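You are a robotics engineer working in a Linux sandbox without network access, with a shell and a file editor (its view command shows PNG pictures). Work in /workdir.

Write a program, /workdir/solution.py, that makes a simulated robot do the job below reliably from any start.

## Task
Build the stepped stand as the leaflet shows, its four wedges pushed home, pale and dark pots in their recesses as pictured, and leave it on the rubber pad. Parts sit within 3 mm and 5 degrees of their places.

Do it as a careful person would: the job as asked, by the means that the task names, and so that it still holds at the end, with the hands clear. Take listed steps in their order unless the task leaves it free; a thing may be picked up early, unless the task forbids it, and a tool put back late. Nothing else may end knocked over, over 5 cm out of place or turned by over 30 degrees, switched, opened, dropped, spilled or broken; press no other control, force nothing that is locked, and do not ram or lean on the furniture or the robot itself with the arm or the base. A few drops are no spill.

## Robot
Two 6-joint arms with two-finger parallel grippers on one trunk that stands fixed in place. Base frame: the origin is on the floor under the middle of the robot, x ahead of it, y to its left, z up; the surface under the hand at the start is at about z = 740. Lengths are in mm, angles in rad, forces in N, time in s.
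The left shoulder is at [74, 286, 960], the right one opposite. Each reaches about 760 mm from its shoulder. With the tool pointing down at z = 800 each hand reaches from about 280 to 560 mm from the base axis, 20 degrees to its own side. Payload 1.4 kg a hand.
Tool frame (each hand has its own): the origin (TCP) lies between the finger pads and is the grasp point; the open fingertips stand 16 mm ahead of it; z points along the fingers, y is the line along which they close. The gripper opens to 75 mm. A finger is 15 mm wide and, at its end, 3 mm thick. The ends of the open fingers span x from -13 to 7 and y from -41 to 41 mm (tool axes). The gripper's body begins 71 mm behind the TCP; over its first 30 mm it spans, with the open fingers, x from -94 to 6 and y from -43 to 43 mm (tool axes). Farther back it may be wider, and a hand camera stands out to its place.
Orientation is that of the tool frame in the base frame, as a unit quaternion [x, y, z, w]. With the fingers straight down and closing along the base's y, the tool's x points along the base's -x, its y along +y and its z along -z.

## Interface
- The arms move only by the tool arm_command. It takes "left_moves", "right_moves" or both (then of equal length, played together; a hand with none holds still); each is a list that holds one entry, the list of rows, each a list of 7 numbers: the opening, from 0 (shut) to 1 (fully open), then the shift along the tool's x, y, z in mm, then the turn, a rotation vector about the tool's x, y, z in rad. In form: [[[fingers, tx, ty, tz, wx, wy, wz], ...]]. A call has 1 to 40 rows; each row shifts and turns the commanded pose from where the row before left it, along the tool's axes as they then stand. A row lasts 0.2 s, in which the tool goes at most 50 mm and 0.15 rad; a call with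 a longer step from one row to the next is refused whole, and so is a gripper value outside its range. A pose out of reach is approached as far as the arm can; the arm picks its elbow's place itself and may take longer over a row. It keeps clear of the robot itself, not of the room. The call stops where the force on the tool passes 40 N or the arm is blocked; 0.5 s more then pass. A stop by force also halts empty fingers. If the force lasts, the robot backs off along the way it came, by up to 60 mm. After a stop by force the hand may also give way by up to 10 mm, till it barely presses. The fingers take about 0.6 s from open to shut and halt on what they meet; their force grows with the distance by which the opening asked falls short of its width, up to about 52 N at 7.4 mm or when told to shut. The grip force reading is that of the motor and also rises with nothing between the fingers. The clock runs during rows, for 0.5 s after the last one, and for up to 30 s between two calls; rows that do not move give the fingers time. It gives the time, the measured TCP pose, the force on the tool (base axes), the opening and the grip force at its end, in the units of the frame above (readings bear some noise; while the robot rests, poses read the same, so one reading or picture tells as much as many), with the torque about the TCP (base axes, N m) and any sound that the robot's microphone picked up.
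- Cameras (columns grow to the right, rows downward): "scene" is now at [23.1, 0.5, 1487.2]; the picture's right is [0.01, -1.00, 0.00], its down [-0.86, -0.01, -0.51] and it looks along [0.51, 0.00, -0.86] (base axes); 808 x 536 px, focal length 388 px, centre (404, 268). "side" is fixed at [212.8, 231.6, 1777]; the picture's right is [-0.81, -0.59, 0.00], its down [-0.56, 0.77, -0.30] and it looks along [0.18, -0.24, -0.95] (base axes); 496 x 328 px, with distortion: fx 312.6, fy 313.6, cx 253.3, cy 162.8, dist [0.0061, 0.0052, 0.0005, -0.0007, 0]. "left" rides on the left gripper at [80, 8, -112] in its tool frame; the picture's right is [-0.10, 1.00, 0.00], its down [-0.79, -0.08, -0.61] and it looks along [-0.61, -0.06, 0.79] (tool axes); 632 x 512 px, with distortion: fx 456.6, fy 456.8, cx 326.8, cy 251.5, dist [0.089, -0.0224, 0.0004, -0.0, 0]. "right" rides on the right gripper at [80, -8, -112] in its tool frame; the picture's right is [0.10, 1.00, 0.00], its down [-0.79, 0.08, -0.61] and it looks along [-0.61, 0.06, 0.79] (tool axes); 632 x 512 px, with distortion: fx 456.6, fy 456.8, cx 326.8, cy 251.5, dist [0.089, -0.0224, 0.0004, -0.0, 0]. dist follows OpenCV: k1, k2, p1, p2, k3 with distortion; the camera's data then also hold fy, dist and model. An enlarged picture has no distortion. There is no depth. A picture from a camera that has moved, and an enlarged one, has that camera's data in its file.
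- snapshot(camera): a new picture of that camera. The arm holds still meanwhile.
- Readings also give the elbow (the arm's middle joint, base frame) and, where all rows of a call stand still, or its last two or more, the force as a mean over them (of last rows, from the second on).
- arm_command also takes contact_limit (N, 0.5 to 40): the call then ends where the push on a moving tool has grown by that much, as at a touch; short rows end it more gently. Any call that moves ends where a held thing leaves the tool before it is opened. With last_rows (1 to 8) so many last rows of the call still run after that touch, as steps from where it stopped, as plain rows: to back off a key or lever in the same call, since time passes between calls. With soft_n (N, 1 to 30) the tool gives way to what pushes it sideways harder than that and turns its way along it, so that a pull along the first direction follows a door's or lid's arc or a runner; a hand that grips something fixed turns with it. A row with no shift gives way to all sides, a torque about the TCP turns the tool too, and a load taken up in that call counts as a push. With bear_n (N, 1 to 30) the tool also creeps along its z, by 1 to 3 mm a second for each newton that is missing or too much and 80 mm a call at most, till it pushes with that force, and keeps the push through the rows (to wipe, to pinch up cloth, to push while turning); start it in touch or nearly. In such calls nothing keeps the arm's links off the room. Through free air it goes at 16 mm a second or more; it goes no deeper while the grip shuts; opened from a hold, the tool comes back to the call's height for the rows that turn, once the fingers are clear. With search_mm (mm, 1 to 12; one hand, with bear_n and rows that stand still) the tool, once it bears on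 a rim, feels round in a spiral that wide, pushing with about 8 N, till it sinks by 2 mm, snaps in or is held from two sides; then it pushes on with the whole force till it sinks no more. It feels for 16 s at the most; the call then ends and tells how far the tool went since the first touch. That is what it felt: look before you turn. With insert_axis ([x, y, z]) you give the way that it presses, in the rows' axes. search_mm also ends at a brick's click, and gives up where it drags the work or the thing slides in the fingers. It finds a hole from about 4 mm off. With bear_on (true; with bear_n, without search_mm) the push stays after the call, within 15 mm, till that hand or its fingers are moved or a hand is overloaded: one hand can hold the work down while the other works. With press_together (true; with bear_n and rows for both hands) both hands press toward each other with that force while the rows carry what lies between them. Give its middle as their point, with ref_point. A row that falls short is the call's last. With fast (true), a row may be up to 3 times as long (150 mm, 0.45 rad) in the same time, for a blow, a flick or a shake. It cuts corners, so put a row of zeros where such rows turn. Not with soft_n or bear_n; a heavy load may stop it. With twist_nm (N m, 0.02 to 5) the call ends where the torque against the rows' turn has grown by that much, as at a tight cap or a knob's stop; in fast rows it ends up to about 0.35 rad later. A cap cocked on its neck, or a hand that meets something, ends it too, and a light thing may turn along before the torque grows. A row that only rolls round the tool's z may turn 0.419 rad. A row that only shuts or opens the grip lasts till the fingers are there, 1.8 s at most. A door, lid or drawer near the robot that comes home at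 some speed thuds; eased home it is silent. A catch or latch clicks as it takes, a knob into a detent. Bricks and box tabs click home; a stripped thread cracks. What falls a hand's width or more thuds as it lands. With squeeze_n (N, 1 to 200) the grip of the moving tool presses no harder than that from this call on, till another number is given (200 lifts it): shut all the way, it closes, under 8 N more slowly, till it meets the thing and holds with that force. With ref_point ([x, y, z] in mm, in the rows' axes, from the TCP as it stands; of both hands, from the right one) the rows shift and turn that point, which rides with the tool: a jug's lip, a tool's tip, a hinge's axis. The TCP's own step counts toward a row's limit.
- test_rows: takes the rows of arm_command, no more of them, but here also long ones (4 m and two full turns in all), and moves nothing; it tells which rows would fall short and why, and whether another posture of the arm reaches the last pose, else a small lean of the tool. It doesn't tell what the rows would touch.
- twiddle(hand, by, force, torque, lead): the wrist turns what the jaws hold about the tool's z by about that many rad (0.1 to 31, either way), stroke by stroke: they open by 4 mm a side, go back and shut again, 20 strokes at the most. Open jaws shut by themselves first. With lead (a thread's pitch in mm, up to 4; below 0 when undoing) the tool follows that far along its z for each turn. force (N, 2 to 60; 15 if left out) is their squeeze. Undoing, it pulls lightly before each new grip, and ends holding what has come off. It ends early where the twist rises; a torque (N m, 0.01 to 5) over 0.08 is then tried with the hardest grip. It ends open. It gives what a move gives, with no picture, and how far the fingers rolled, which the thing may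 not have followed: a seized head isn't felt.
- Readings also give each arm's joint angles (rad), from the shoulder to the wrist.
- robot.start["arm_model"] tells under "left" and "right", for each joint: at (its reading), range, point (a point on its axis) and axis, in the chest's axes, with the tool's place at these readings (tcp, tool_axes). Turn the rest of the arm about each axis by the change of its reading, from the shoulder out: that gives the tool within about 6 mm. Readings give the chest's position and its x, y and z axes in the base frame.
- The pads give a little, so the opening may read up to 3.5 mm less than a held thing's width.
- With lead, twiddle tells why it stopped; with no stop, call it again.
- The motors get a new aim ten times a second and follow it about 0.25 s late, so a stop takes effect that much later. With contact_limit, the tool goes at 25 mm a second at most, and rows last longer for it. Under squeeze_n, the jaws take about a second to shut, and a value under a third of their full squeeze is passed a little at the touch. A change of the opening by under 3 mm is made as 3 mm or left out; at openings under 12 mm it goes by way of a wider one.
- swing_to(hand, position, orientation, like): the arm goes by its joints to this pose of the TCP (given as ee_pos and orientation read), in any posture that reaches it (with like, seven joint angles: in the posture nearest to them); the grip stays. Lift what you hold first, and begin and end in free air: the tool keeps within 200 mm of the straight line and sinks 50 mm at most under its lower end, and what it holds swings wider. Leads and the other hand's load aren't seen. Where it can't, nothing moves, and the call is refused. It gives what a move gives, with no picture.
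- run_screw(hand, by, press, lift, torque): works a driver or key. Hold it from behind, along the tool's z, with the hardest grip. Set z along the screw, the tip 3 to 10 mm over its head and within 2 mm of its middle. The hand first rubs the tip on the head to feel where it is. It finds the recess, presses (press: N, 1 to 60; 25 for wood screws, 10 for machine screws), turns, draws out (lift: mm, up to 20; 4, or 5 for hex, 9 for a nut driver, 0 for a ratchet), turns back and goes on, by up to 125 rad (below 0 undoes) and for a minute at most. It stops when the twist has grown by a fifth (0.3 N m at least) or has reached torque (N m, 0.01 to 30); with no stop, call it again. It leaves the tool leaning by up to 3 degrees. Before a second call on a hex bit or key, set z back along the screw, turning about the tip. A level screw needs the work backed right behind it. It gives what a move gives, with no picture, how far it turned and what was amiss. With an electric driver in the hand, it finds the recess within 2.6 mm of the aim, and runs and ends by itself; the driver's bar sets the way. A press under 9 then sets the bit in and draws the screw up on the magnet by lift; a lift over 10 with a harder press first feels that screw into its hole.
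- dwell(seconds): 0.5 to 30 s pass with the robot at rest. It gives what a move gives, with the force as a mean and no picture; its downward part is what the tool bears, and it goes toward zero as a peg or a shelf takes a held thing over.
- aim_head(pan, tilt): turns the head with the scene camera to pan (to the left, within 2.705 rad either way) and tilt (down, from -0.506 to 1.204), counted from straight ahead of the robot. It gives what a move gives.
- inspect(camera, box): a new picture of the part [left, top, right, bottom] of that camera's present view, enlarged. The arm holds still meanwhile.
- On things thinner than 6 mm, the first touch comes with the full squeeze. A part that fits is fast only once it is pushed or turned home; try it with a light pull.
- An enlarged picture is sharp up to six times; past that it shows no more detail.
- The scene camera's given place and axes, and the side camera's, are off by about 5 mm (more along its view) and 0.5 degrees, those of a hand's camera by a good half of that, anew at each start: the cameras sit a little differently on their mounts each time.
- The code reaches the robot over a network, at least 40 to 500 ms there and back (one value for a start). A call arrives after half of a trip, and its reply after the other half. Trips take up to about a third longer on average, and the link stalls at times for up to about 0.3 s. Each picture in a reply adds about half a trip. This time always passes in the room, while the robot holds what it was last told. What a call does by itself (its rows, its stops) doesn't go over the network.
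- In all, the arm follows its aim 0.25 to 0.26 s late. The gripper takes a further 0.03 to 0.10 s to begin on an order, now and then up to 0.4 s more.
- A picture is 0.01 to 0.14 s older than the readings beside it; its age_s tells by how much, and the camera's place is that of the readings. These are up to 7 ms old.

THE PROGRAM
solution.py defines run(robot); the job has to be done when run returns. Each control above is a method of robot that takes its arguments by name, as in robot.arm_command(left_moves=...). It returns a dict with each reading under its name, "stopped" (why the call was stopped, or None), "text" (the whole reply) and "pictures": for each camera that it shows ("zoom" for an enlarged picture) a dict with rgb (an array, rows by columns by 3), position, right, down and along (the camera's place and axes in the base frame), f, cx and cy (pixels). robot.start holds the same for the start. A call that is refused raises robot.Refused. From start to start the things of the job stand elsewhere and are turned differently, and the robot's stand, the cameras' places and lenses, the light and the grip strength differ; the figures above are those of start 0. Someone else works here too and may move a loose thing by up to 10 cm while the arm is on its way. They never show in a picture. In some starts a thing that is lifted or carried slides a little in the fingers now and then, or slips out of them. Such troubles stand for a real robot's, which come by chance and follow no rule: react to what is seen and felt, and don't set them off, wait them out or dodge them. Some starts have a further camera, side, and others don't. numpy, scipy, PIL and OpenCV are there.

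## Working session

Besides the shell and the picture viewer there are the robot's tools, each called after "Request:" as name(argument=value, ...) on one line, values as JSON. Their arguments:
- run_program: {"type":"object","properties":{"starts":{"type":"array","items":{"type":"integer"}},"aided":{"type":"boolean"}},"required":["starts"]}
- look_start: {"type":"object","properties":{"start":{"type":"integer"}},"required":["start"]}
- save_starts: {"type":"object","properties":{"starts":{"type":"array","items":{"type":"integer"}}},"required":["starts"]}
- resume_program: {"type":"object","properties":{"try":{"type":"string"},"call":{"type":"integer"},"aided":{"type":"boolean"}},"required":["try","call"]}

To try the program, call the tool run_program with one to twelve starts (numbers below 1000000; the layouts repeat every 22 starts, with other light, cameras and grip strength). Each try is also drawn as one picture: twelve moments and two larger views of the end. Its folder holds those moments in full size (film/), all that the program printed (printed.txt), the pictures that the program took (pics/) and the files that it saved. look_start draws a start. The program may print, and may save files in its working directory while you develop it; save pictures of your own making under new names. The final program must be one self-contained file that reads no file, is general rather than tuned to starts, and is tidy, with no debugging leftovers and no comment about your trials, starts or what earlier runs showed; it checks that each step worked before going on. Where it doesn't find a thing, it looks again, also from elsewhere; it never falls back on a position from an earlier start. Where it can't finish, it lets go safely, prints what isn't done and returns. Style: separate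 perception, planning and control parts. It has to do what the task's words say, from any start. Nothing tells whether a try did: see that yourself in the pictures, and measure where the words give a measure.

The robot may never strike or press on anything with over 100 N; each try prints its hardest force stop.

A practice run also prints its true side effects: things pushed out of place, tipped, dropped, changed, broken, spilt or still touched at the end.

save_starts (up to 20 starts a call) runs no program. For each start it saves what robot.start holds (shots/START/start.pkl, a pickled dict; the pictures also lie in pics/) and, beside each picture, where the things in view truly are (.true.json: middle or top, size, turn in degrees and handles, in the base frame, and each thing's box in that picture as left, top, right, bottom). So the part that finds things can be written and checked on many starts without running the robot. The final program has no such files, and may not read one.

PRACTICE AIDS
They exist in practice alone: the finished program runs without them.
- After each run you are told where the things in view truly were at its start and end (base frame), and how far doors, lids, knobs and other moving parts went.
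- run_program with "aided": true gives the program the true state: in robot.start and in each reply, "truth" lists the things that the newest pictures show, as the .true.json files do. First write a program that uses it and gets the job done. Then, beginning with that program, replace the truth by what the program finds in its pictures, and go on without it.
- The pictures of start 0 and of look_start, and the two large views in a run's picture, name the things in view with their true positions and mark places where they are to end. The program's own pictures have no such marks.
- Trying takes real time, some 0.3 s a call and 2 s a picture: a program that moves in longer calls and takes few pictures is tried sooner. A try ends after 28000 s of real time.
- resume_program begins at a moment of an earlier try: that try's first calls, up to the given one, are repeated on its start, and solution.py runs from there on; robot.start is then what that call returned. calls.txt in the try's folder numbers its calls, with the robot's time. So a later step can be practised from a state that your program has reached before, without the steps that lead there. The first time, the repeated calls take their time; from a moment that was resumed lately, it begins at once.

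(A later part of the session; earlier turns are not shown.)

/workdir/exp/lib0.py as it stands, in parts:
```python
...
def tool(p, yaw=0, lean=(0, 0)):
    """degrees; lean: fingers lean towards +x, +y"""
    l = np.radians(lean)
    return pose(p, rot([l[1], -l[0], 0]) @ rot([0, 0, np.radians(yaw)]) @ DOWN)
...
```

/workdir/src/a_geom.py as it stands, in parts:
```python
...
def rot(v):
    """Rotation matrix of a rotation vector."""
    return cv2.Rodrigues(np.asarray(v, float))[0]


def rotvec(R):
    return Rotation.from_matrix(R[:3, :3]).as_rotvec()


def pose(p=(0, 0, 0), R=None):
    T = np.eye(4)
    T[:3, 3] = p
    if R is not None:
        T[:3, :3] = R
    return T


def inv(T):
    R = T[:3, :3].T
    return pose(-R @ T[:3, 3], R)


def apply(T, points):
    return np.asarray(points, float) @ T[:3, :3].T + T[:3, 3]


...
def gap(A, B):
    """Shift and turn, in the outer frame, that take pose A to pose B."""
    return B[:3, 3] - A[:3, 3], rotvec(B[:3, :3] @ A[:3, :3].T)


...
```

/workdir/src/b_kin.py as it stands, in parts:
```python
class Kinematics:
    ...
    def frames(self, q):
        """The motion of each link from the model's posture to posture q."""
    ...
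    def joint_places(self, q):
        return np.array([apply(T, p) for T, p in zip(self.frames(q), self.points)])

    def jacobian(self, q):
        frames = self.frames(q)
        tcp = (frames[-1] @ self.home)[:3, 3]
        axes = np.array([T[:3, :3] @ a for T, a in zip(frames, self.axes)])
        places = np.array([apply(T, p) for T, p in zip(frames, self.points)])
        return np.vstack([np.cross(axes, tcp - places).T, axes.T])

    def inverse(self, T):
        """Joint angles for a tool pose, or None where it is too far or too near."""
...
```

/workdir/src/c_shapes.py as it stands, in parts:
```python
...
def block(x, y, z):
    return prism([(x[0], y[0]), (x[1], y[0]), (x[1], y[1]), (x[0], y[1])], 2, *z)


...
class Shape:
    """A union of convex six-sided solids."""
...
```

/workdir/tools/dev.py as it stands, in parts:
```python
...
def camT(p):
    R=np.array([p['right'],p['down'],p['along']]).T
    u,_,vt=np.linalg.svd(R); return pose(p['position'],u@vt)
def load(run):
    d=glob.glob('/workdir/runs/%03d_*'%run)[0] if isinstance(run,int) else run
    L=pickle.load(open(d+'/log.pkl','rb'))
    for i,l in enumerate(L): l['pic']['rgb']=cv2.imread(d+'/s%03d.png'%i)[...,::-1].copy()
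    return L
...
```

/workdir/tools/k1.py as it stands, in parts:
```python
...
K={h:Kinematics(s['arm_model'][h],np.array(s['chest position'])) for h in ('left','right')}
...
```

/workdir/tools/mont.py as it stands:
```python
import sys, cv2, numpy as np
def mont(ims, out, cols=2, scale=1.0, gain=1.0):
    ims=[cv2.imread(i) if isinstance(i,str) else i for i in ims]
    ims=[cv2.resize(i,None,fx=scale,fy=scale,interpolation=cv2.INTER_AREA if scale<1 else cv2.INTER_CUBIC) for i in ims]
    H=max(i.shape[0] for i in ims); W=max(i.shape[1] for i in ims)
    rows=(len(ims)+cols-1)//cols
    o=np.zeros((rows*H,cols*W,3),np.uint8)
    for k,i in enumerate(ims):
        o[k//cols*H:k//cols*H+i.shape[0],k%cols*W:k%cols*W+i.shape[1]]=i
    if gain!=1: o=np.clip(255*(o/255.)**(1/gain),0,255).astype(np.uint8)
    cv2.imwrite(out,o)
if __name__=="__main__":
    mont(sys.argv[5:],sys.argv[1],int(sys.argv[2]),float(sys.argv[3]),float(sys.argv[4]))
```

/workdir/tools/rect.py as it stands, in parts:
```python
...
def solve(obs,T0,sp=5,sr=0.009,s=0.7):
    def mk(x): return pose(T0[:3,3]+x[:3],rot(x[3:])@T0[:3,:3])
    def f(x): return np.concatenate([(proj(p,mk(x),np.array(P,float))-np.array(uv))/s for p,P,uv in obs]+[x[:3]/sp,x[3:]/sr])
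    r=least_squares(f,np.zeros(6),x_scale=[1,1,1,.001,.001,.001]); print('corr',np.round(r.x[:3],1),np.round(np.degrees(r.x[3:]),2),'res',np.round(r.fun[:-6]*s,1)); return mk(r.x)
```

View /workdir/pics/a.png

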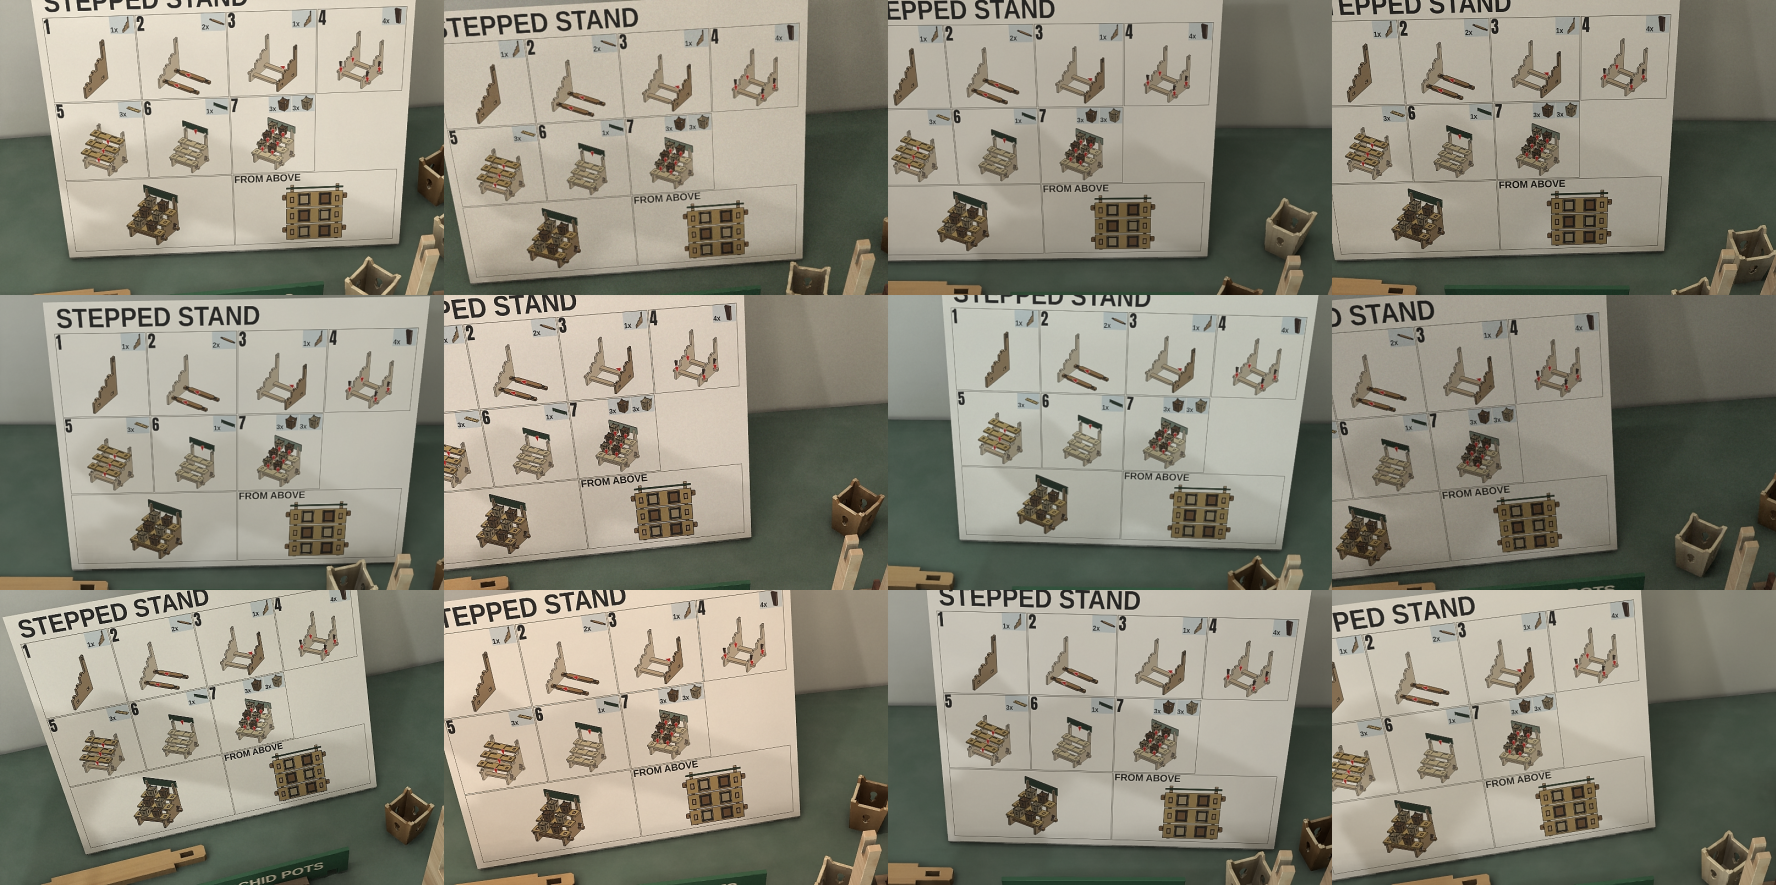

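View /workdir/pics/b.png

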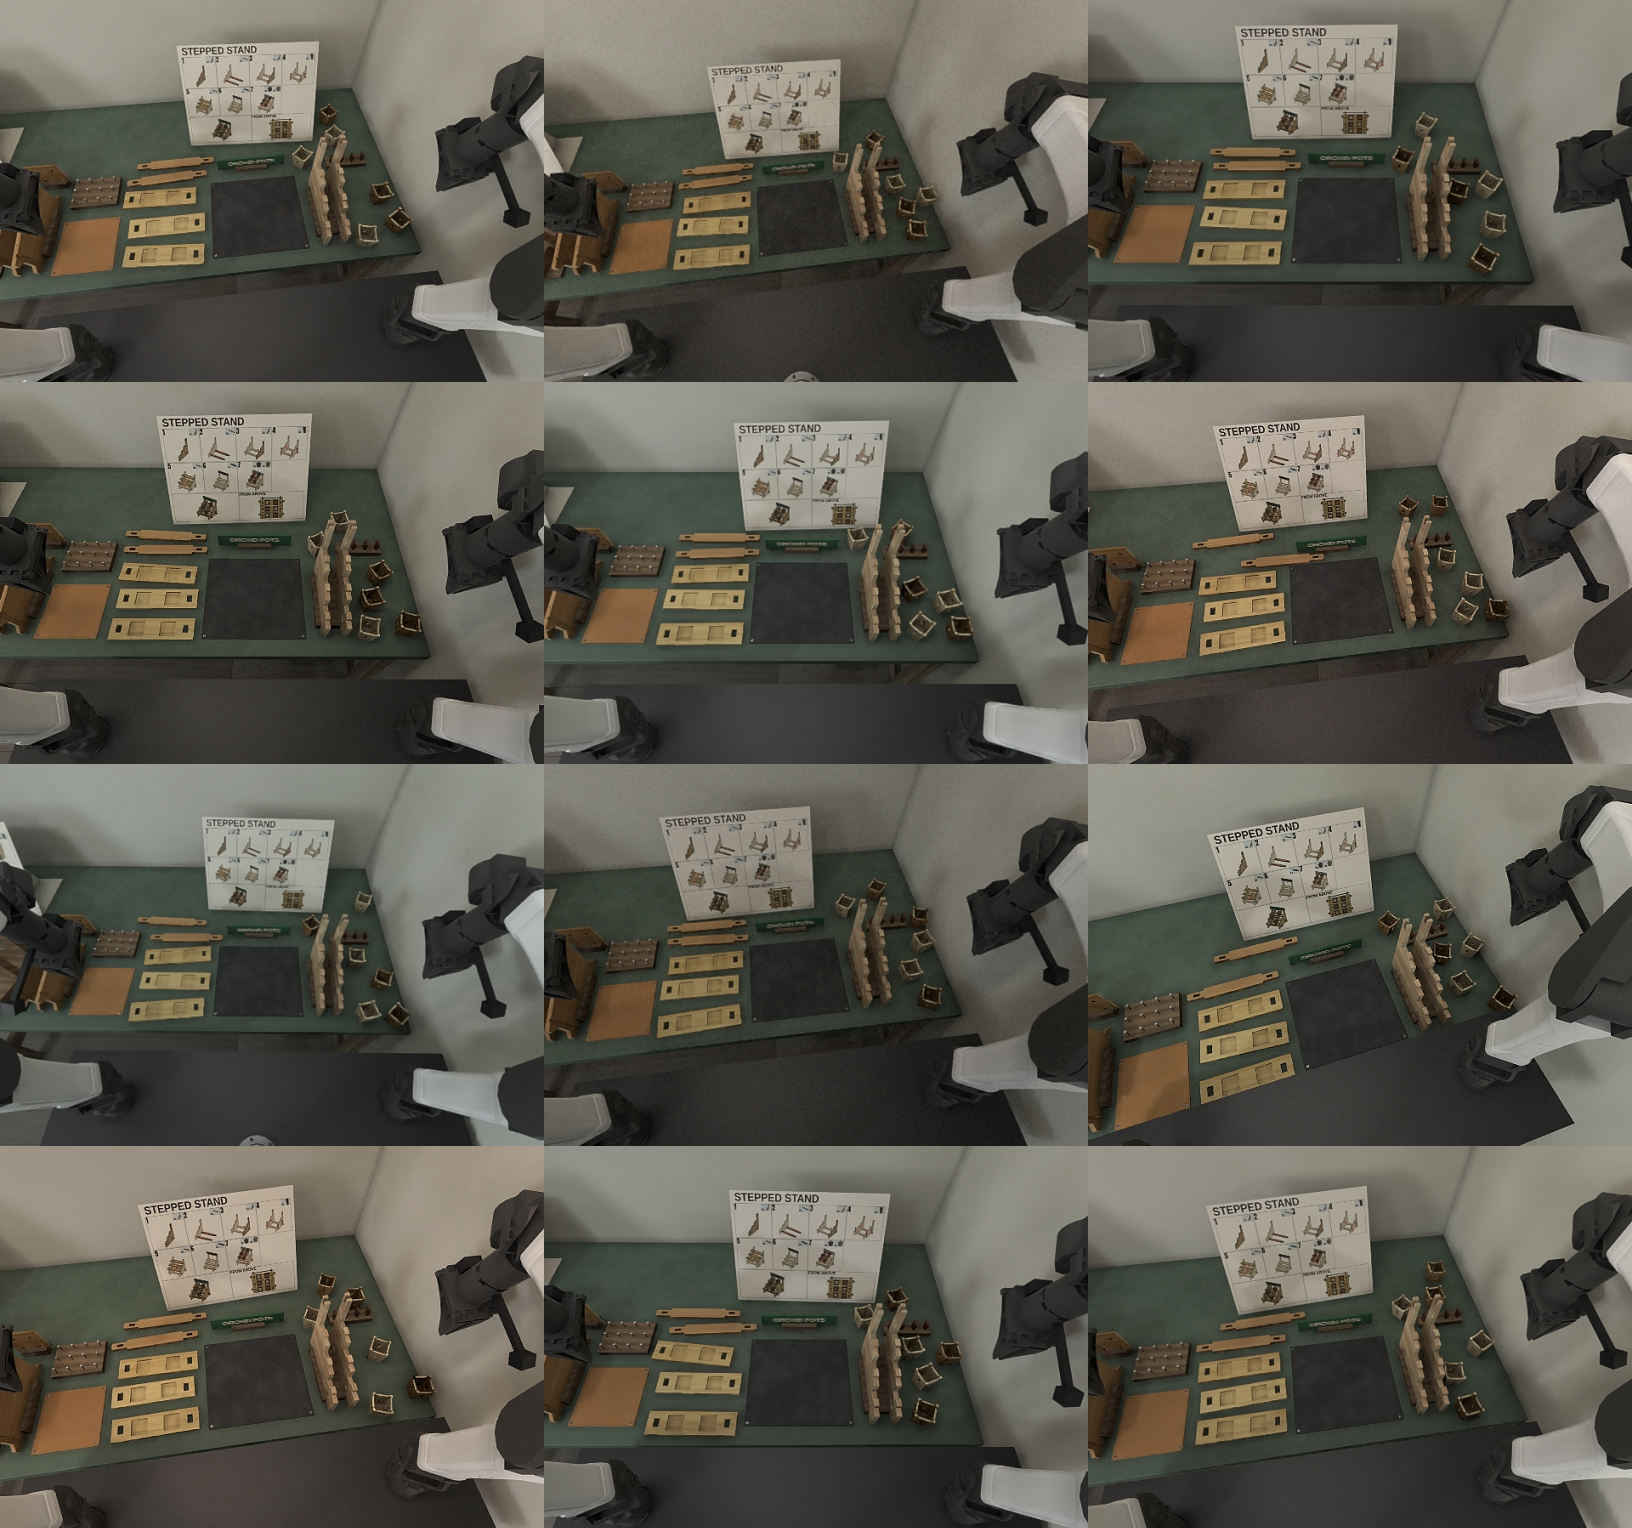

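```bash
cd /workdir
cat > tools/scene.py <<'E'
from dev import *
def read_pose(r, h): return pose(r[h + "_ee_pos"], Rotation.from_quat(r[h + "_orientation"]).as_matrix())
def truth_scene(start):
    th=json.load(open('/workdir/shots/%d/pics/000_scene.true.json'%(start%22)))['things']
    P=pose(th[0]['top']); S=dict(pad=[Body('pad',PAD,P)],table=[Body('table',TABLE,P)],shelf=[],stretcher=[],board=[],pot=[],wedge=[])
    flat=spread((.5,.5,0.01),(0.01,0.01,0.5))
    for t in th[1:]:
        n=t['name']; c=np.array(t['centre']); y=np.radians(t['yaw'])
        if 'shelf' in n: S['shelf'].append(Body(n,SHELF,pose((*c[:2],740),rot(Z*(y+np.pi/2))),doubt=flat))
        if 'stretcher' in n: S['stretcher'].append(Body(n,STRETCHER,pose((*c[:2],746),rot(Z*(y+np.pi/2))),doubt=flat))
        if 'board' in n: S['board'].append(Body(n,BOARD,pose((*c[:2],745),rot(Z*y)),doubt=spread((.5,.5,.05),(.3,.01,.2))))
        if 'pot' in n: S['pot'].append(Body(n,POT,pose((*c[:2],740),rot(Z*y)),doubt=flat))
    p=P[:3,3]
    S['wedge']=[Body('wedge',WEDGE,pose((p[0]+155,p[1]+y,745)),doubt=spread((1,.5,.05),(1,1,1))) for y in (-259,-293,-327,-361)]
    S['fix']=[Body('rack',RACK,pose((p[0]-16,p[1]-205,740))),Body('wh',WEDGE_HOLDER,pose((p[0]+155,p[1]-310,740)))]
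    S['room']=sum(S.values(),[])
    return S
F2=Shape(FINGER.solids*(1,-1,1),GREY,1.5)
def hand(l,h):
    T=read_pose(l['r'],h); tool=Body('tool',PALM,T,doubt=spread(7,2.5))
    cam=Body('cam',None,inv(T)@camT(l['pic']),tool,spread(2.5,0.25)); o=l['r'][h+'_opening']/2
    fs=[Body('f',FINGER,pose((0,o,0)),tool),Body('f',F2,pose((0,-o,0)),tool)]
    return tool,cam,fs
E
cat > tools/t3.py <<'E'
from scene import *
out=[]
for st in (0,1,2,4,7,8):
    L=load('/workdir/runs/006_start%d'%st); S=truth_scene(st)
    cam=Body('cam',None,camT(L[0]['pic']),doubt=spread(6,0.5))
    vs=[View(l['pic'],cam) for l in L[1:4]]
    seen=S['pad']+S['shelf']+S['stretcher']+S['board']
    f=Fit(vs,seen,[cam],S['room']).solve(); cam.doubt=spread(2,.2)
    f=Fit(vs,seen,[cam]+seen[1:],S['room']).solve(); f.keep()
    print(st,np.round(f.support(),2),*[np.round(a,2) for a in gap(camT(L[0]['pic']),cam.T)])
    last={}
    for i,l in enumerate(L[6:],6):
        h=l['cam']; tool,c,fs=hand(l,h); v=View(l['pic'],c); R=S['room']+fs+[tool]; T0=tool.T.copy()
        best=None
        for trial in range(2):
            tool.T=T0 if trial==0 or h not in last else T0@last[h]
            tool.doubt=spread(7,2.5) if trial==0 else spread(4,1.2)
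            f=Fit([v],seen,[tool],R).solve(); n,s=f.support()
            if best is None or s>best[1]: best=(n,s,tool.T.copy(),f.posterior)
        n,s,T,P=best
        if s>0.6: last[h]=inv(T0)@T
        out.append(dict(st=st,i=i,h=h,n=n,s=s,T=T,P=P,T0=T0,C=c.local,q=np.array(l['r'][h+'_joint angles'])[[0,1,3,4,5,6]],F=l['r'][h+'_ft_force']))
    print(' '.join('%.2f'%o['s'] for o in out if o['st']==st))
pickle.dump(out,open('/workdir/tools/tour.pkl','wb'))
E
cd tools; cat k1.py; time python t3.py
```

```text
import pickle
exec(open('/workdir/src/a_geom.py').read()+open('/workdir/src/b_kin.py').read()+open('/workdir/exp/lib0.py').read())
s=pickle.load(open('/workdir/shots/7/start.pkl','rb'))
K={h:Kinematics(s['arm_model'][h],np.array(s['chest position'])) for h in ('left','right')}
if __name__=='__main__':
  L=pickle.load(open('/workdir/runs/004_start7/log.pkl','rb'))
  for h in K:
    k=K[h]; print(k.wrist_in_tool,k.lengths,k.bend,k.signs,k.shoulder)
    for l in L[7:18]:
        if l['cam']!=h: continue
        T=read_pose(l['r'],h); q=np.array(l['r'][h+'_joint angles'])[[0,1,3,4,5,6]]
        d,w=gap(k.forward(q),T)
        print(np.round(k.inverse(T)-q,3),np.round(d,1),np.round(w,3))
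0 [3508.      0.82] [4.01 0.23 0.32] [-0.  0.  0.]
0.87 0.84 0.92 0.85 0.85 0.77 0.84 0.88 0.83 0.83 0.84 0.79 0.83 0.85 0.84 0.69 0.86 0.88 0.81 0.80 0.83 0.93 0.82 0.81 0.81 0.82 0.85 0.72 0.70 0.84 0.79 0.80 0.52 0.72 0.72 0.85 0.84 0.76 0.70 0.75 0.79 0.78 0.79 0.79 0.74 0.74 0.74 0.87 0.61 0.80 0.79 0.78 0.77 0.83
1 [3443.      0.85] [ 0.73  0.65 -1.68] [-0.  0.  0.]
0.76 0.77 0.80 0.85 0.85 0.84 0.77 0.84 0.78 0.78 0.75 0.81 0.75 0.78 0.79 0.81 0.81 0.78 0.85 0.85 0.81 0.80 0.81 0.80 0.81 0.84 0.85 0.80 0.75 0.80 0.82 0.82 0.82 0.76 0.81 0.71 0.71 0.79 0.82 0.81 0.81 0.82 0.75 0.81 0.82 0.76 0.76 0.81 0.76 0.76 0.84 0.73 0.73 0.75
2 [3413.      0.82] [4.74 0.02 2.66] [-0.    0.   -0.01]
0.88 0.91 0.86 0.83 0.81 0.87 0.88 0.71 0.77 0.76 0.81 0.85 0.71 0.88 0.88 0.87 0.81 0.86 0.82 0.81 0.85 0.89 0.88 0.86 0.86 0.85 0.75 0.77 0.86 0.83 0.83 0.85 0.85 0.85 0.86 0.84 0.83 0.85 0.77 0.90 0.86 0.86 0.83 0.84 0.82 0.75 0.78 0.86 0.85 0.88 0.84 0.84 0.82 0.83
4 [3531.      0.83] [-5.14  1.87  1.42] [-0.   -0.01  0.  ]
0.89 0.84 0.79 0.86 0.86 0.79 0.83 0.91 0.89 0.88 0.88 0.87 0.87 0.85 0.85 0.87 0.78 0.88 0.92 0.93 0.86 0.84 0.76 0.82 0.81 0.87 0.88 0.82 0.87 0.85 0.29 0.24 0.23 0.86 0.83 0.91 0.91 0.37 0.87 0.37 0.87 0.90 0.85 0.87 0.91 0.89 0.89 0.88 0.85 0.81 0.26 0.89 0.26 0.86
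7 [3602.      0.84] [-2.75 -5.71 -0.41] [-0.01  0.    0.  ]
0.79 0.80 0.74 0.84 0.85 0.83 0.78 0.79 0.88 0.87 0.88 0.79 0.77 0.87 0.88 0.86 0.82 0.78 0.90 0.90 0.81 0.84 0.84 0.70 0.70 0.00 0.84 0.80 0.81 0.77 0.77 0.76 0.81 0.77 0.80 0.80 0.81 0.80 0.82 0.78 0.80 0.81 0.82 0.80 0.83 0.80 0.80 0.81 0.78 0.79 0.77 0.78 0.91 0.74
8 [3484.      0.82] [0.21 2.22 0.91] [-0.   -0.01 -0.  ]
0.89 0.85 0.85 0.77 0.78 0.89 0.84 0.85 0.88 0.88 0.76 0.76 0.86 0.91 0.91 0.79 0.88 0.87 0.89 0.89 0.89 0.90 0.89 0.87 0.89 0.87 0.89 0.68 0.84 0.84 0.82 0.81 0.85 0.86 0.53 0.84 0.84 0.86 0.82 0.83 0.82 0.81 0.80 0.86 0.85 0.83 0.83 0.84 0.82 0.79 0.81 0.79 0.86 0.83
real	1m24.568s
user	2m31.611s
sys	0m0.587s
```

```bash
cd /workdir/tools; export OMP_NUM_THREADS=1; cat > t4.py <<'E'
from dev import *
from k1 import K
from scipy.optimize import least_squares
out=pickle.load(open('tour.pkl','rb'))
for st,h in ((2,'left'),(2,'right')):
    D=[o for o in out if o['st']==st and o['h']==h and o['s']>0.68]; k=K[h]
    print(st,h)
    for o in D:
        dq=k.inverse(o['T'])-k.inverse(o['T0']) if k.inverse(o['T']) is not None else np.zeros(6)
        d,w=gap(o['T0'],o['T'])
        print('q',o['q'],'dq deg',np.degrees(dq),'d',np.round(d,1),'sd %.1f'%np.sqrt(np.trace(o['P'][:3,:3])))
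E
python t4.py
```

```text
2 left
q [ 0.1   0.39  1.58  0.57  1.23 -0.46] dq deg [-0.28  1.74 -2.4   3.15 -0.26 -2.6 ] d [-0.2  3.3 -4.4] sd 1.6
q [0.15 0.92 0.83 1.35 1.6  0.73] dq deg [-0.12  2.76 -5.03  4.32 -0.68 -2.56] d [-3.1  0.9  1. ] sd 0.5
q [0.5  0.81 1.11 0.99 1.88 0.91] dq deg [-0.62  2.34 -4.23  4.49 -1.05 -2.92] d [-2.6  5.4 -1. ] sd 0.4
q [ 0.15  0.61  1.24  0.9   1.2  -0.75] dq deg [-0.36  2.51 -3.79  3.71 -0.31 -2.77] d [ 1.8  3.3 -3.4] sd 0.6
q [ 0.15  0.63  1.22  0.92  1.2  -0.74] dq deg [-0.44  2.47 -3.66  3.57 -0.35 -2.84] d [ 1.8  4.  -3.8] sd 0.6
q [0.54 0.72 1.12 1.17 1.81 1.09] dq deg [-0.65  2.26 -3.73  3.87 -0.81 -2.94] d [-1.9  5.5 -0.7] sd 0.4
q [0.52 0.78 1.02 1.22 1.83 1.12] dq deg [-0.57  2.37 -4.09  4.06 -0.94 -2.87] d [-2.6  4.8 -0.5] sd 0.4
q [ 0.65  0.45  1.58  0.49  1.34 -0.3 ] dq deg [-0.89  1.41 -1.65  2.74 -0.06 -2.97] d [ 3.8  9.  -6.3] sd 1.2
q [ 0.26  0.63  1.62  0.5   0.99 -0.94] dq deg [-0.47  1.92 -2.83  3.25 -0.17 -2.91] d [ 2.9  3.8 -4.1] sd 0.2
q [ 0.27  0.63  1.63  0.5   0.99 -0.93] dq deg [-0.75  2.04 -2.85  3.25 -0.2  -3.  ] d [ 3.8  5.9 -4.8] sd 0.3
q [0.31 0.54 1.82 0.59 1.66 0.42] dq deg [-0.57  1.22 -2.01  3.06 -0.73 -2.86] d [-2.7  4.7 -0. ] sd 0.1
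q [ 0.26  0.8   1.18  1.05  1.47 -0.73] dq deg [-0.48  2.49 -4.16  3.83 -0.28 -2.79] d [ 2.2  4.1 -0.9] sd 0.2
q [ 0.57  0.75  1.14  0.63  1.3  -0.37] dq deg [-0.94  2.23 -3.13  3.54 -0.48 -3.11] d [ 4.4  8.9 -7.5] sd 1.1
q [ 0.49  0.61  1.24  1.3   1.57 -0.74] dq deg [-0.92  2.16 -3.19  2.93 -0.38 -3.26] d [ 4.6  5.4 -0.3] sd 0.3
q [ 0.48  0.6   1.24  1.29  1.57 -0.74] dq deg [-0.81  2.27 -3.32  3.11 -0.33 -3.24] d [ 4.1  5.  -0.4] sd 0.3
q [0.53 0.56 1.43 0.82 1.75 0.5 ] dq deg [-1.26  1.5  -3.43  4.84 -1.64 -3.52] d [-1.9  9.6  2.7] sd 1.3
q [ 0.3   0.42  1.85  0.57  1.42 -0.47] dq deg [-0.6   1.65 -2.31  3.04 -0.36 -3.01] d [ 0.8  5.  -1.7] sd 0.3
q [ 0.23  0.95  0.91  1.27  1.57 -0.58] dq deg [-0.45  3.41 -6.13  4.77 -0.46 -2.73] d [2.4 3.5 0.1] sd 0.2
q [ 0.32  0.34  1.79  0.56  1.21 -0.63] dq deg [-0.94  1.84 -2.01  2.6  -0.42 -3.13] d [ 2.7  7.  -4.9] sd 0.5
q [ 0.32  0.33  1.8   0.56  1.21 -0.63] dq deg [-0.77  1.79 -1.89  2.46 -0.42 -3.09] d [ 2.2  5.7 -4.9] sd 0.5
q [ 0.38  0.84  1.05  1.22  1.56 -0.35] dq deg [-0.93  2.52 -4.29  3.92 -0.4  -3.03] d [2.7 7.6 0.3] sd 0.3
q [ 0.24  0.53  1.44  1.08  1.57 -0.01] dq deg [-0.44  1.78 -2.57  3.06 -0.46 -2.86] d [-1.1  4.1  0.2] sd 0.4
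q [0.46 0.7  1.18 0.81 1.75 0.35] dq deg [-0.98  2.98 -5.75  6.12 -1.22 -2.94] d [-0.4  8.2 -0.8] sd 1.5
q [ 0.21  0.74  1.25  0.97  1.51 -0.35] dq deg [-0.42  2.39 -3.94  3.99 -0.22 -2.63] d [ 0.4  4.5 -0.8] sd 0.3
q [ 0.21  0.74  1.25  0.97  1.51 -0.35] dq deg [-0.4   2.36 -3.92  3.99 -0.32 -2.74] d [ 0.2  4.2 -0.7] sd 0.3
q [ 0.24  0.85  1.14  1.13  1.51 -1.37] dq deg [-0.55  2.96 -5.05  4.06 -0.22 -2.65] d [ 4.5  3.2 -1.3] sd 0.2
q [ 0.4   0.81  1.1   0.78  1.06 -0.78] dq deg [-0.54  2.34 -3.92  4.08  0.26 -2.81] d [ 3.1  6.4 -4.3] sd 1.7
2 right
q [0.73 0.63 1.44 0.83 2.19 1.16] dq deg [ 0.41  1.37 -2.28  0.82  1.51 -1.41] d [4.9 2.7 1.8] sd 1.1
q [0.67 0.33 1.85 0.31 1.69 0.15] dq deg [ 0.84  0.49 -1.28  0.93  1.27 -1.34] d [0.8 3.2 2.5] sd 0.6
q [0.56 1.14 0.59 1.38 1.64 1.13] dq deg [ 0.58  4.62 -9.35  4.62  1.32 -1.4 ] d [3.8 3.3 0.4] sd 0.6
q [0.67 0.72 1.24 0.68 1.98 0.64] dq deg [ 0.29  1.35 -3.26  2.45  0.77 -1.41] d [2.4 1.6 4. ] sd 2.0
q [0.67 0.72 1.24 0.68 1.98 0.64] dq deg [ 0.26  1.25 -3.21  2.4   0.7  -1.54] d [2.6 1.4 4.6] sd 1.8
q [0.79 0.64 1.39 0.74 2.1  0.91] dq deg [ 0.57  1.56 -2.67  1.29  1.5  -1.22] d [3.6 3.8 1.6] sd 0.9
q [0.58 1.02 0.72 1.36 1.61 0.58] dq deg [ 0.78  2.18 -4.44  2.06  1.4  -0.99] d [2.7 3.9 0.8] sd 0.6
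q [ 0.55  0.58  1.26  0.85  1.37 -0.39] dq deg [ 0.94  0.41 -0.62  0.19  1.38 -1.  ] d [-0.1  3.8 -0.4] sd 0.5
q [ 0.61  0.62  1.65  0.26  1.41 -0.23] dq deg [ 0.54  0.43 -0.88  0.59  1.22 -1.28] d [1.7 1.5 0.2] sd 0.3
q [ 0.62  0.63  1.66  0.24  1.41 -0.22] dq deg [ 0.55  0.31 -0.79  0.55  1.24 -1.28] d [1.6 1.5 0.7] sd 0.3
q [ 0.56  1.17  0.5   1.32  1.4  -0.84] dq deg [ 0.82 -0.14  0.36 -0.26  1.18 -0.93] d [-1.4  3.3 -0.3] sd 0.3
q [0.73 0.75 0.98 1.31 1.94 1.3 ] dq deg [ 0.38  1.3  -2.15  0.59  1.56 -1.42] d [4.3 1.4 0.3] sd 0.6
q [0.58 0.62 1.13 1.   1.61 0.09] dq deg [ 0.76  1.13 -2.17  1.18  1.09 -1.14] d [1.4 3.8 1.5] sd 0.7
q [ 0.64  0.65  1.38  0.81  1.22 -0.83] dq deg [ 0.56  0.24 -0.41  0.26  1.42 -0.93] d [ 1.   0.7 -0.5] sd 0.3
q [ 0.64  0.65  1.36  0.82  1.22 -0.84] dq deg [ 0.62  0.12 -0.3   0.18  1.46 -1.06] d [ 0.7  0.9 -0.1] sd 0.3
q [ 0.63  0.64  1.27  0.85  1.38 -0.44] dq deg [ 0.99  0.42 -0.56  0.19  1.46 -1.07] d [-0.6  3.7 -0.9] sd 0.3
q [0.63 0.76 1.33 0.45 1.92 0.45] dq deg [-0.33 -0.11 -1.63  2.31 -0.6  -2.1 ] d [ 0.6 -3.   6.4] sd 1.6
q [0.73 0.72 1.59 0.32 1.78 0.35] dq deg [ 0.44  0.62 -1.3   0.78  1.17 -1.42] d [2.4 1.4 1. ] sd 0.5
q [ 0.48  0.84  1.32  0.51  1.26 -0.56] dq deg [ 0.84  0.31 -0.55  0.3   1.33 -1.01] d [-0.3  3.5 -0.7] sd 0.4
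q [ 0.47  0.86  1.29  0.53  1.26 -0.56] dq deg [ 0.94  0.36 -0.66  0.27  1.39 -0.95] d [-0.2  4.6 -0.5] sd 0.4
q [ 0.51  0.93  1.03  0.83  1.56 -0.03] dq deg [ 0.44  0.69 -1.75  1.24  0.99 -1.21] d [1.5 1.1 1.9] sd 0.8
q [0.66 0.39 1.98 0.09 1.67 0.12] dq deg [ 0.74  0.48 -1.02  0.64  1.27 -1.31] d [1.4 2.6 1.2] sd 0.5
q [ 0.56  0.74  1.03  1.01  1.56 -0.03] dq deg [ 0.76  0.86 -1.74  0.9   1.15 -1.13] d [0.9 3.5 1.2] sd 0.5
q [ 0.71  0.92  0.94  1.2   1.54 -0.39] dq deg [ 0.6   0.51 -0.96  0.32  1.17 -0.93] d [1.4 2.2 0.4] sd 0.3
q [ 0.69  0.92  0.94  1.2   1.54 -0.41] dq deg [ 0.86  0.53 -0.92  0.26  1.21 -0.96] d [0.2 3.8 0.1] sd 0.3
q [ 0.65  1.06  0.61  1.41  1.55 -0.24] dq deg [ 0.93  1.04 -1.89  0.61  1.27 -0.97] d [ 0.5  4.5 -0.3] sd 0.4
q [0.8  0.8  1.06 1.16 2.06 1.32] dq deg [ 0.35  1.73 -3.08  1.23  1.44 -1.56] d [4.6 2.7 1.2] sd 0.6
```

```bash
cd /workdir/tools; export OMP_NUM_THREADS=1; cat > t4.py <<'E'
from dev import *
from k1 import K
from scipy.optimize import least_squares
out=pickle.load(open('tour.pkl','rb'))
def grav(k,q):
    fr=k.frames(q); pl=k.joint_places(q); ax=np.array([T[:3,:3]@a for T,a in zip(fr,k.axes)]); T=fr[-1]@k.home
    wr=apply(T,k.wrist_in_tool)
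    ms=[(1.0,(pl[1]+pl[2])/2,1),(0.9,(pl[2]+pl[3])/2,2),(0.4,(pl[3]+wr)/2,3),(0.3,wr,4),(0.7,apply(T,(-35,0,-90)),5)]
    return np.array([sum(m*9.81*np.cross(c-pl[j],-Z)@ax[j] for m,c,l in ms if l>=j) for j in range(6)])/1000
def run(model,verbose=False):
  allr=[]
  for st in (0,1,2,4,7,8):
   for h in ('left','right'):
    A=[o for o in out if o['st']==st and o['h']==h]; k=K[h]
    for a,b in zip([None]+A,A):
        b['qq']=k.inverse(b['T0']); b['g']=grav(k,b['qq']); b['dir']=np.zeros(6) if a is None else np.clip((b['qq']-a['qq'])/0.005,-1,1); b['J']=k.jacobian(b['qq'])
    D=[o for o in A if o['s']>0.68]
    def cols(o):
        R=o['T0'][:3,:3]; B=block_diag(R.T,R.T); J=B@o['J']; c=[]; s=[]
        c.append(J); s+=[0.03]*6
        cam=o['C']; Rc=cam[:3,:3]; p=cam[:3,3]; sk=np.cross(np.eye(3),p)
        c.append(np.block([[np.eye(3),sk],[np.zeros((3,3)),np.eye(3)]])); s+=[2.5]*3+[0.005]*3
        if 'b' in model:
            p=o['T0'][:3,3]-k.base; c.append(B@np.block([[np.eye(3),-np.cross(np.eye(3),p)],[np.zeros((3,3)),np.eye(3)]])); s+=[1]*3+[0.002]*3
        if 'g' in model: c.append(J[:,1:]*o['g'][1:]); s+=[0.01,0.01,0.02,0.03,0.03]
        if 's' in model: c.append(J[:,1:]*np.tanh(o['g'][1:]/0.05)); s+=[0.005]*5
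        if 'd' in model: c.append(J*o['dir']); s+=[0.003]*6
        if 'k' in model: c.append(J*(o['qq']-[0.4,0.7,1.3,0.9,1.57,0])); s+=[0.01]*6
        return np.hstack(c),np.array(s)
    H=0; g=0; rows=[]
    for o in D:
        C,s=cols(o); E=inv(o['T0'])@o['T']; y=np.r_[E[:3,3],rotvec(E)]; W=np.linalg.inv(o['P']*4+spread(0.3,0.05))
        H=H+C.T@W@C; g=g+C.T@W@y; rows.append((C,y,W))
    H=H+np.diag(1/s**2); x=np.linalg.solve(H,g)
    res=[]
    for (C,y,W),o in zip(rows,D):
        xl=np.linalg.solve(H-C.T@W@C,g-C.T@W@y); r=y-C@xl
        if np.sqrt(np.trace(o['P'][:3,:3]))<0.6: res.append(np.r_[r[:3],np.degrees(r[3:])])
    res=np.array(res); allr.append(res)
    if verbose: print(st,h[0],'off',np.degrees(x[:6]),'cam',x[6:9],'rest',np.degrees(x[12:]), 'rms',np.sqrt((res**2).mean(0)))
  r=np.vstack(allr); print(model,'LOO rms',np.sqrt((r**2).mean(0)),'median',np.median(abs(r),0))
if __name__=='__main__':
    for m in ('-','b','g','bg','gs','gd','gk','bgd','bgsdk'): run(m)
    run('gd',True)
E
python t4.py
```

```text
- LOO rms [1.39 1.42 1.39 0.21 0.22 0.17] median [0.75 0.86 0.74 0.13 0.11 0.12]
b LOO rms [0.8  0.9  0.8  0.13 0.18 0.13] median [0.43 0.58 0.48 0.1  0.09 0.1 ]
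g LOO rms [1.26 1.24 1.08 0.18 0.21 0.16] median [0.69 0.75 0.59 0.12 0.1  0.12]
bg LOO rms [0.82 0.89 0.83 0.12 0.16 0.12] median [0.45 0.61 0.45 0.08 0.08 0.09]
gs LOO rms [1.3  1.24 1.08 0.19 0.21 0.16] median [0.73 0.79 0.6  0.12 0.1  0.12]
gd LOO rms [1.23 1.15 1.16 0.18 0.22 0.13] median [0.65 0.57 0.54 0.11 0.1  0.09]
gk LOO rms [1.08 1.04 0.98 0.17 0.2  0.16] median [0.59 0.64 0.51 0.1  0.1  0.11]
bgd LOO rms [0.72 0.63 0.85 0.12 0.17 0.09] median [0.37 0.4  0.46 0.08 0.08 0.06]
bgsdk LOO rms [0.72 0.63 0.79 0.13 0.17 0.09] median [0.4  0.4  0.42 0.07 0.08 0.06]
0 l off [ 0.75 -0.15  0.23 -0.02  1.86 -1.86] cam [ 2.25 -0.21 -1.97] rest [ 0.03 -0.08  0.52  1.01 -0.07 -0.09 -0.02 -0.03 -0.03  0.02  0.01] rms [0.62 0.82 0.49 0.19 0.11 0.09]
0 r off [-0.52  1.24 -0.32  1.35 -0.5  -3.34] cam [-3.08 -4.51  2.5 ] rest [-0.   -0.19  0.57  0.88  0.06 -0.11 -0.02 -0.    0.03 -0.04 -0.05] rms [0.9  0.76 0.87 0.09 0.11 0.11]
1 l off [ 0.02  3.4  -2.79  3.36  1.18 -2.56] cam [-3.9  -1.17 -0.21] rest [-0.11 -0.09  0.94 -0.34  0.11 -0.12  0.02  0.03 -0.01 -0.04 -0.05] rms [0.88 1.73 1.36 0.21 0.35 0.12]
1 r off [ 0.33 -3.61  2.55 -1.48 -0.19  0.59] cam [-1.54 -0.81  0.88] rest [ 0.18 -0.14  0.54  1.53  0.04 -0.1  -0.   -0.01 -0.01 -0.02  0.05] rms [0.71 0.82 0.6  0.14 0.23 0.11]
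2 l off [-0.44  2.69 -2.52  2.33 -0.49 -2.69] cam [ 0.35  1.62 -2.66] rest [-0.09  0.01  0.81 -0.25  0.2  -0.12 -0.03  0.02 -0.01 -0.1  -0.08] rms [1.64 1.53 0.9  0.23 0.24 0.13]
2 r off [ 0.43  0.74 -0.97  0.15  1.45 -1.26] cam [-1.37  2.62 -1.28] rest [-0.01  0.02  0.36  0.5   0.07 -0.13 -0.04 -0.01 -0.02 -0.02 -0.09] rms [0.48 0.6  0.81 0.12 0.11 0.12]
4 l off [ 0.15 -4.43  2.87 -2.43  0.32  2.21] cam [ 4.55  1.38 -4.78] rest [ 0.27 -0.12  0.66  1.59 -0.   -0.04  0.01 -0.02 -0.   -0.02 -0.01] rms [0.58 1.47 0.69 0.37 0.16 0.15]
4 r off [ 1.53 -7.92  4.53 -3.44  1.07  2.55] cam [8.62 5.75 7.43] rest [ 0.39 -0.19  0.37  3.55 -0.   -0.09  0.02  0.06 -0.09 -0.06  0.01] rms [2.8  1.78 2.74 0.21 0.36 0.16]
7 l off [-0.97  1.61 -3.59  1.98 -1.35 -2.39] cam [-0.2  -0.35 -3.34] rest [-0.02  0.41  0.04 -0.82  0.06 -0.08 -0.03  0.04 -0.05 -0.01 -0.06] rms [0.56 0.93 0.64 0.12 0.29 0.08]
7 r off [ 1.42 -2.9   2.25 -1.81  1.8  -4.18] cam [1.1  0.9  4.18] rest [ 0.13 -0.09  0.27  1.48  0.03 -0.09 -0.05 -0.06 -0.04 -0.06 -0.05] rms [1.19 0.87 0.95 0.14 0.15 0.19]
8 l off [ 0.91  0.32 -0.28  0.21  2.31 -1.37] cam [-2.63  0.19  2.28] rest [ 0.01 -0.    0.13 -0.06 -0.02 -0.14 -0.01  0.02 -0.01 -0.05 -0.08] rms [0.66 0.47 0.52 0.22 0.13 0.11]
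8 r off [ 0.72 -2.42  2.31 -0.74  2.45  4.32] cam [-1.73  0.77  6.1 ] rest [ 0.15 -0.19  0.59  1.72 -0.05 -0.12 -0.03  0.03  0.01 -0.06 -0.02] rms [0.82 0.97 0.74 0.13 0.1  0.14]
gd LOO rms [1.23 1.15 1.16 0.18 0.22 0.13] median [0.65 0.57 0.54 0.11 0.1  0.09]
```

```bash
cd /workdir/tools; export OMP_NUM_THREADS=1; python - <<'E'
s=open('t4.py').read()
s=s.replace("s+=[0.03]*6","s+=[PJ]*6").replace("s+=[2.5]*3+[0.005]*3","s+=[PT]*3+[PR]*3").replace("s+=[1]*3+[0.002]*3","s+=[BT]*3+[BR]*3")
s=s.replace("'cam',x[6:9],'rest',np.degrees(x[12:])","'cam',x[6:9],np.degrees(x[9:12]),'base',x[12:15],np.degrees(x[15:18]),'rest',np.degrees(x[18:])")
s=s[:s.index("if __name__")]+"""
for PJ,PT,PR,BT,BR in ((.03,2.5,.005,3,.002),(.03,2.5,.005,1,.02),(.03,2.5,.005,5,.02),(.01,2.5,.04,5,.02),(.003,2.5,.04,5,.02),(.01,2.5,.04,5,.003),(.01,2.5,.005,5,.03)):
    print(PJ,PT,PR,BT,BR,end=' '); run('bd')
PJ,PT,PR,BT,BR=(.01,2.5,.04,5,.02)
for m in ('bd','bgd','bgsdk'): run(m)
run('bd',True)
"""
open('t4.py','w').write(s)
E
python t4.py
```

```text
0.03 2.5 0.005 3 0.002 bd LOO rms [0.64 0.61 0.77 0.13 0.18 0.09] median [0.31 0.43 0.5  0.1  0.1  0.06]
0.03 2.5 0.005 1 0.02 bd LOO rms [0.68 0.62 0.8  0.13 0.18 0.09] median [0.35 0.45 0.47 0.09 0.1  0.06]
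0.03 2.5 0.005 5 0.02 bd LOO rms [0.63 0.58 0.78 0.12 0.18 0.09] median [0.31 0.42 0.51 0.09 0.09 0.06]
0.01 2.5 0.04 5 0.02 bd LOO rms [0.63 0.58 0.79 0.12 0.18 0.09] median [0.32 0.42 0.52 0.09 0.09 0.06]
0.003 2.5 0.04 5 0.02 bd LOO rms [0.71 0.63 0.86 0.13 0.18 0.1 ] median [0.39 0.45 0.58 0.09 0.09 0.07]
0.01 2.5 0.04 5 0.003 bd LOO rms [0.63 0.59 0.78 0.13 0.18 0.09] median [0.31 0.42 0.52 0.1  0.09 0.06]
0.01 2.5 0.005 5 0.03 bd LOO rms [0.63 0.58 0.79 0.13 0.18 0.09] median [0.31 0.41 0.52 0.09 0.09 0.06]
bd LOO rms [0.63 0.58 0.79 0.12 0.18 0.09] median [0.32 0.42 0.52 0.09 0.09 0.06]
bgd LOO rms [0.64 0.57 0.79 0.11 0.16 0.08] median [0.33 0.4  0.45 0.07 0.09 0.06]
bgsdk LOO rms [0.68 0.56 0.75 0.12 0.16 0.08] median [0.36 0.39 0.46 0.08 0.08 0.06]
0 l off [ 0.11  0.82  0.2  -0.11  1.65 -0.49] cam [ 1.91  3.38 -3.64] [-0.39  0.58  1.58] base [ 1.25 -1.97 -2.03] [-0.15 -1.04 -0.44] rest [-0.07 -0.02 -0.02 -0.02 -0.01  0.01] rms [0.43 0.46 0.37 0.09 0.11 0.08]
0 r off [-0.11  1.58 -0.45  1.17 -0.88 -1.03] cam [-1.39 -8.71  3.79] [ 0.15  0.27 -2.13] base [2.6  1.37 2.12] [ 0.09 -0.91 -0.44] rest [-0.11  0.    0.01  0.04 -0.03 -0.04] rms [0.64 0.68 0.79 0.12 0.09 0.07]
1 l off [ 0.14  1.24 -0.42  2.76  1.22 -0.21] cam [-3.54  1.77 -1.55] [-0.06  0.53  1.84] base [10.83  1.65 -1.96] [-0.45 -0.46 -0.55] rest [-0.12  0.02  0.01  0.01 -0.04 -0.  ] rms [0.45 0.62 1.11 0.11 0.28 0.1 ]
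1 r off [-0.04  0.65 -0.16 -1.51 -0.4  -0.01] cam [-3.27 -0.03 -3.38] [0.13 0.16 0.28] base [-8.14 -0.6   2.06] [-0.03 -0.53 -0.15] rest [-0.11  0.   -0.   -0.03 -0.03 -0.02] rms [0.46 0.73 0.64 0.17 0.13 0.08]
2 l off [-0.04  0.27  0.83  1.53 -0.59 -0.73] cam [ 1.09  5.43 -3.64] [-0.12  0.29  1.75] base [10.85 -2.12 -2.36] [-0.12 -0.54  0.17] rest [-0.09 -0.01 -0.05 -0.06 -0.06 -0.03] rms [0.66 0.5  0.72 0.08 0.24 0.11]
2 r off [ 0.05  0.63 -0.25  0.12  1.2  -0.09] cam [-0.95  0.1  -1.69] [-0.28 -0.11 -1.35] base [ 1.49  2.57 -1.01] [-0.   -0.48  0.19] rest [-0.13 -0.03 -0.02 -0.04 -0.04 -0.06] rms [0.41 0.55 0.81 0.15 0.15 0.09]
4 l off [-0.01  1.37  0.01 -2.5  -0.2   0.45] cam [ 3.05 -2.73 -9.01] [-0.06  0.22 -1.84] base [-8.47  3.2   0.98] [ 0.   -1.31  0.04] rest [-0.09  0.01 -0.   -0.01 -0.   -0.03] rms [0.48 0.45 1.05 0.16 0.2  0.1 ]
4 r off [ 0.09  1.48 -2.31 -2.46  0.99  0.67] cam [ 1.34  6.06 -4.54] [0.2  0.39 0.93] base [-20.34  -2.11  -5.83] [ 0.41 -0.99  0.36] rest [-0.15  0.06  0.12 -0.12 -0.05 -0.04] rms [1.39 0.59 1.11 0.12 0.26 0.09]
7 l off [-0.06  1.23 -0.07  1.8  -1.85 -0.35] cam [-0.3   2.21 -3.44] [-0.06  0.3   1.33] base [ 8.22  3.81 -2.68] [ 0.05 -1.23  0.24] rest [-0.08 -0.01 -0.02  0.   -0.04 -0.04] rms [0.45 0.49 0.46 0.11 0.19 0.06]
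7 r off [ 0.14  0.9  -0.07 -1.7   1.38 -1.07] cam [-0.43 -7.52 -0.1 ] [-0.11  0.14 -3.62] base [-8.23  2.4   0.75] [-0.11 -1.02  0.55] rest [-0.11 -0.03 -0.03 -0.03 -0.06 -0.05] rms [0.41 0.61 0.8  0.13 0.08 0.08]
8 l off [ 0.13  0.61  0.06  0.08  2.27 -0.4 ] cam [-2.68  3.02  2.33] [0.22 0.39 1.23] base [ 0.61 -2.38  0.76] [-0.04 -0.33 -0.53] rest [-0.12 -0.02 -0.01 -0.01 -0.04 -0.04] rms [0.52 0.5  0.49 0.16 0.14 0.11]
8 r off [ 0.12  1.19  0.28 -0.9   1.77  1.2 ] cam [-2.1   7.86  2.23] [-0.23  0.34  3.33] base [-2.28 -2.1   1.76] [-0.16 -1.07  0.49] rest [-0.12 -0.01  0.01  0.01 -0.06 -0.06] rms [0.42 0.6  0.64 0.1  0.11 0.06]
bd LOO rms [0.63 0.58 0.79 0.12 0.18 0.09] median [0.32 0.42 0.52 0.09 0.09 0.06]
```

```bash
cd /workdir
python tools/mont.py pics/a.png 3 0.7 1.3 runs/004_start7/s00[1-6].png; ls runs/005_start7/*.png | wc -l
```

```text
15
```

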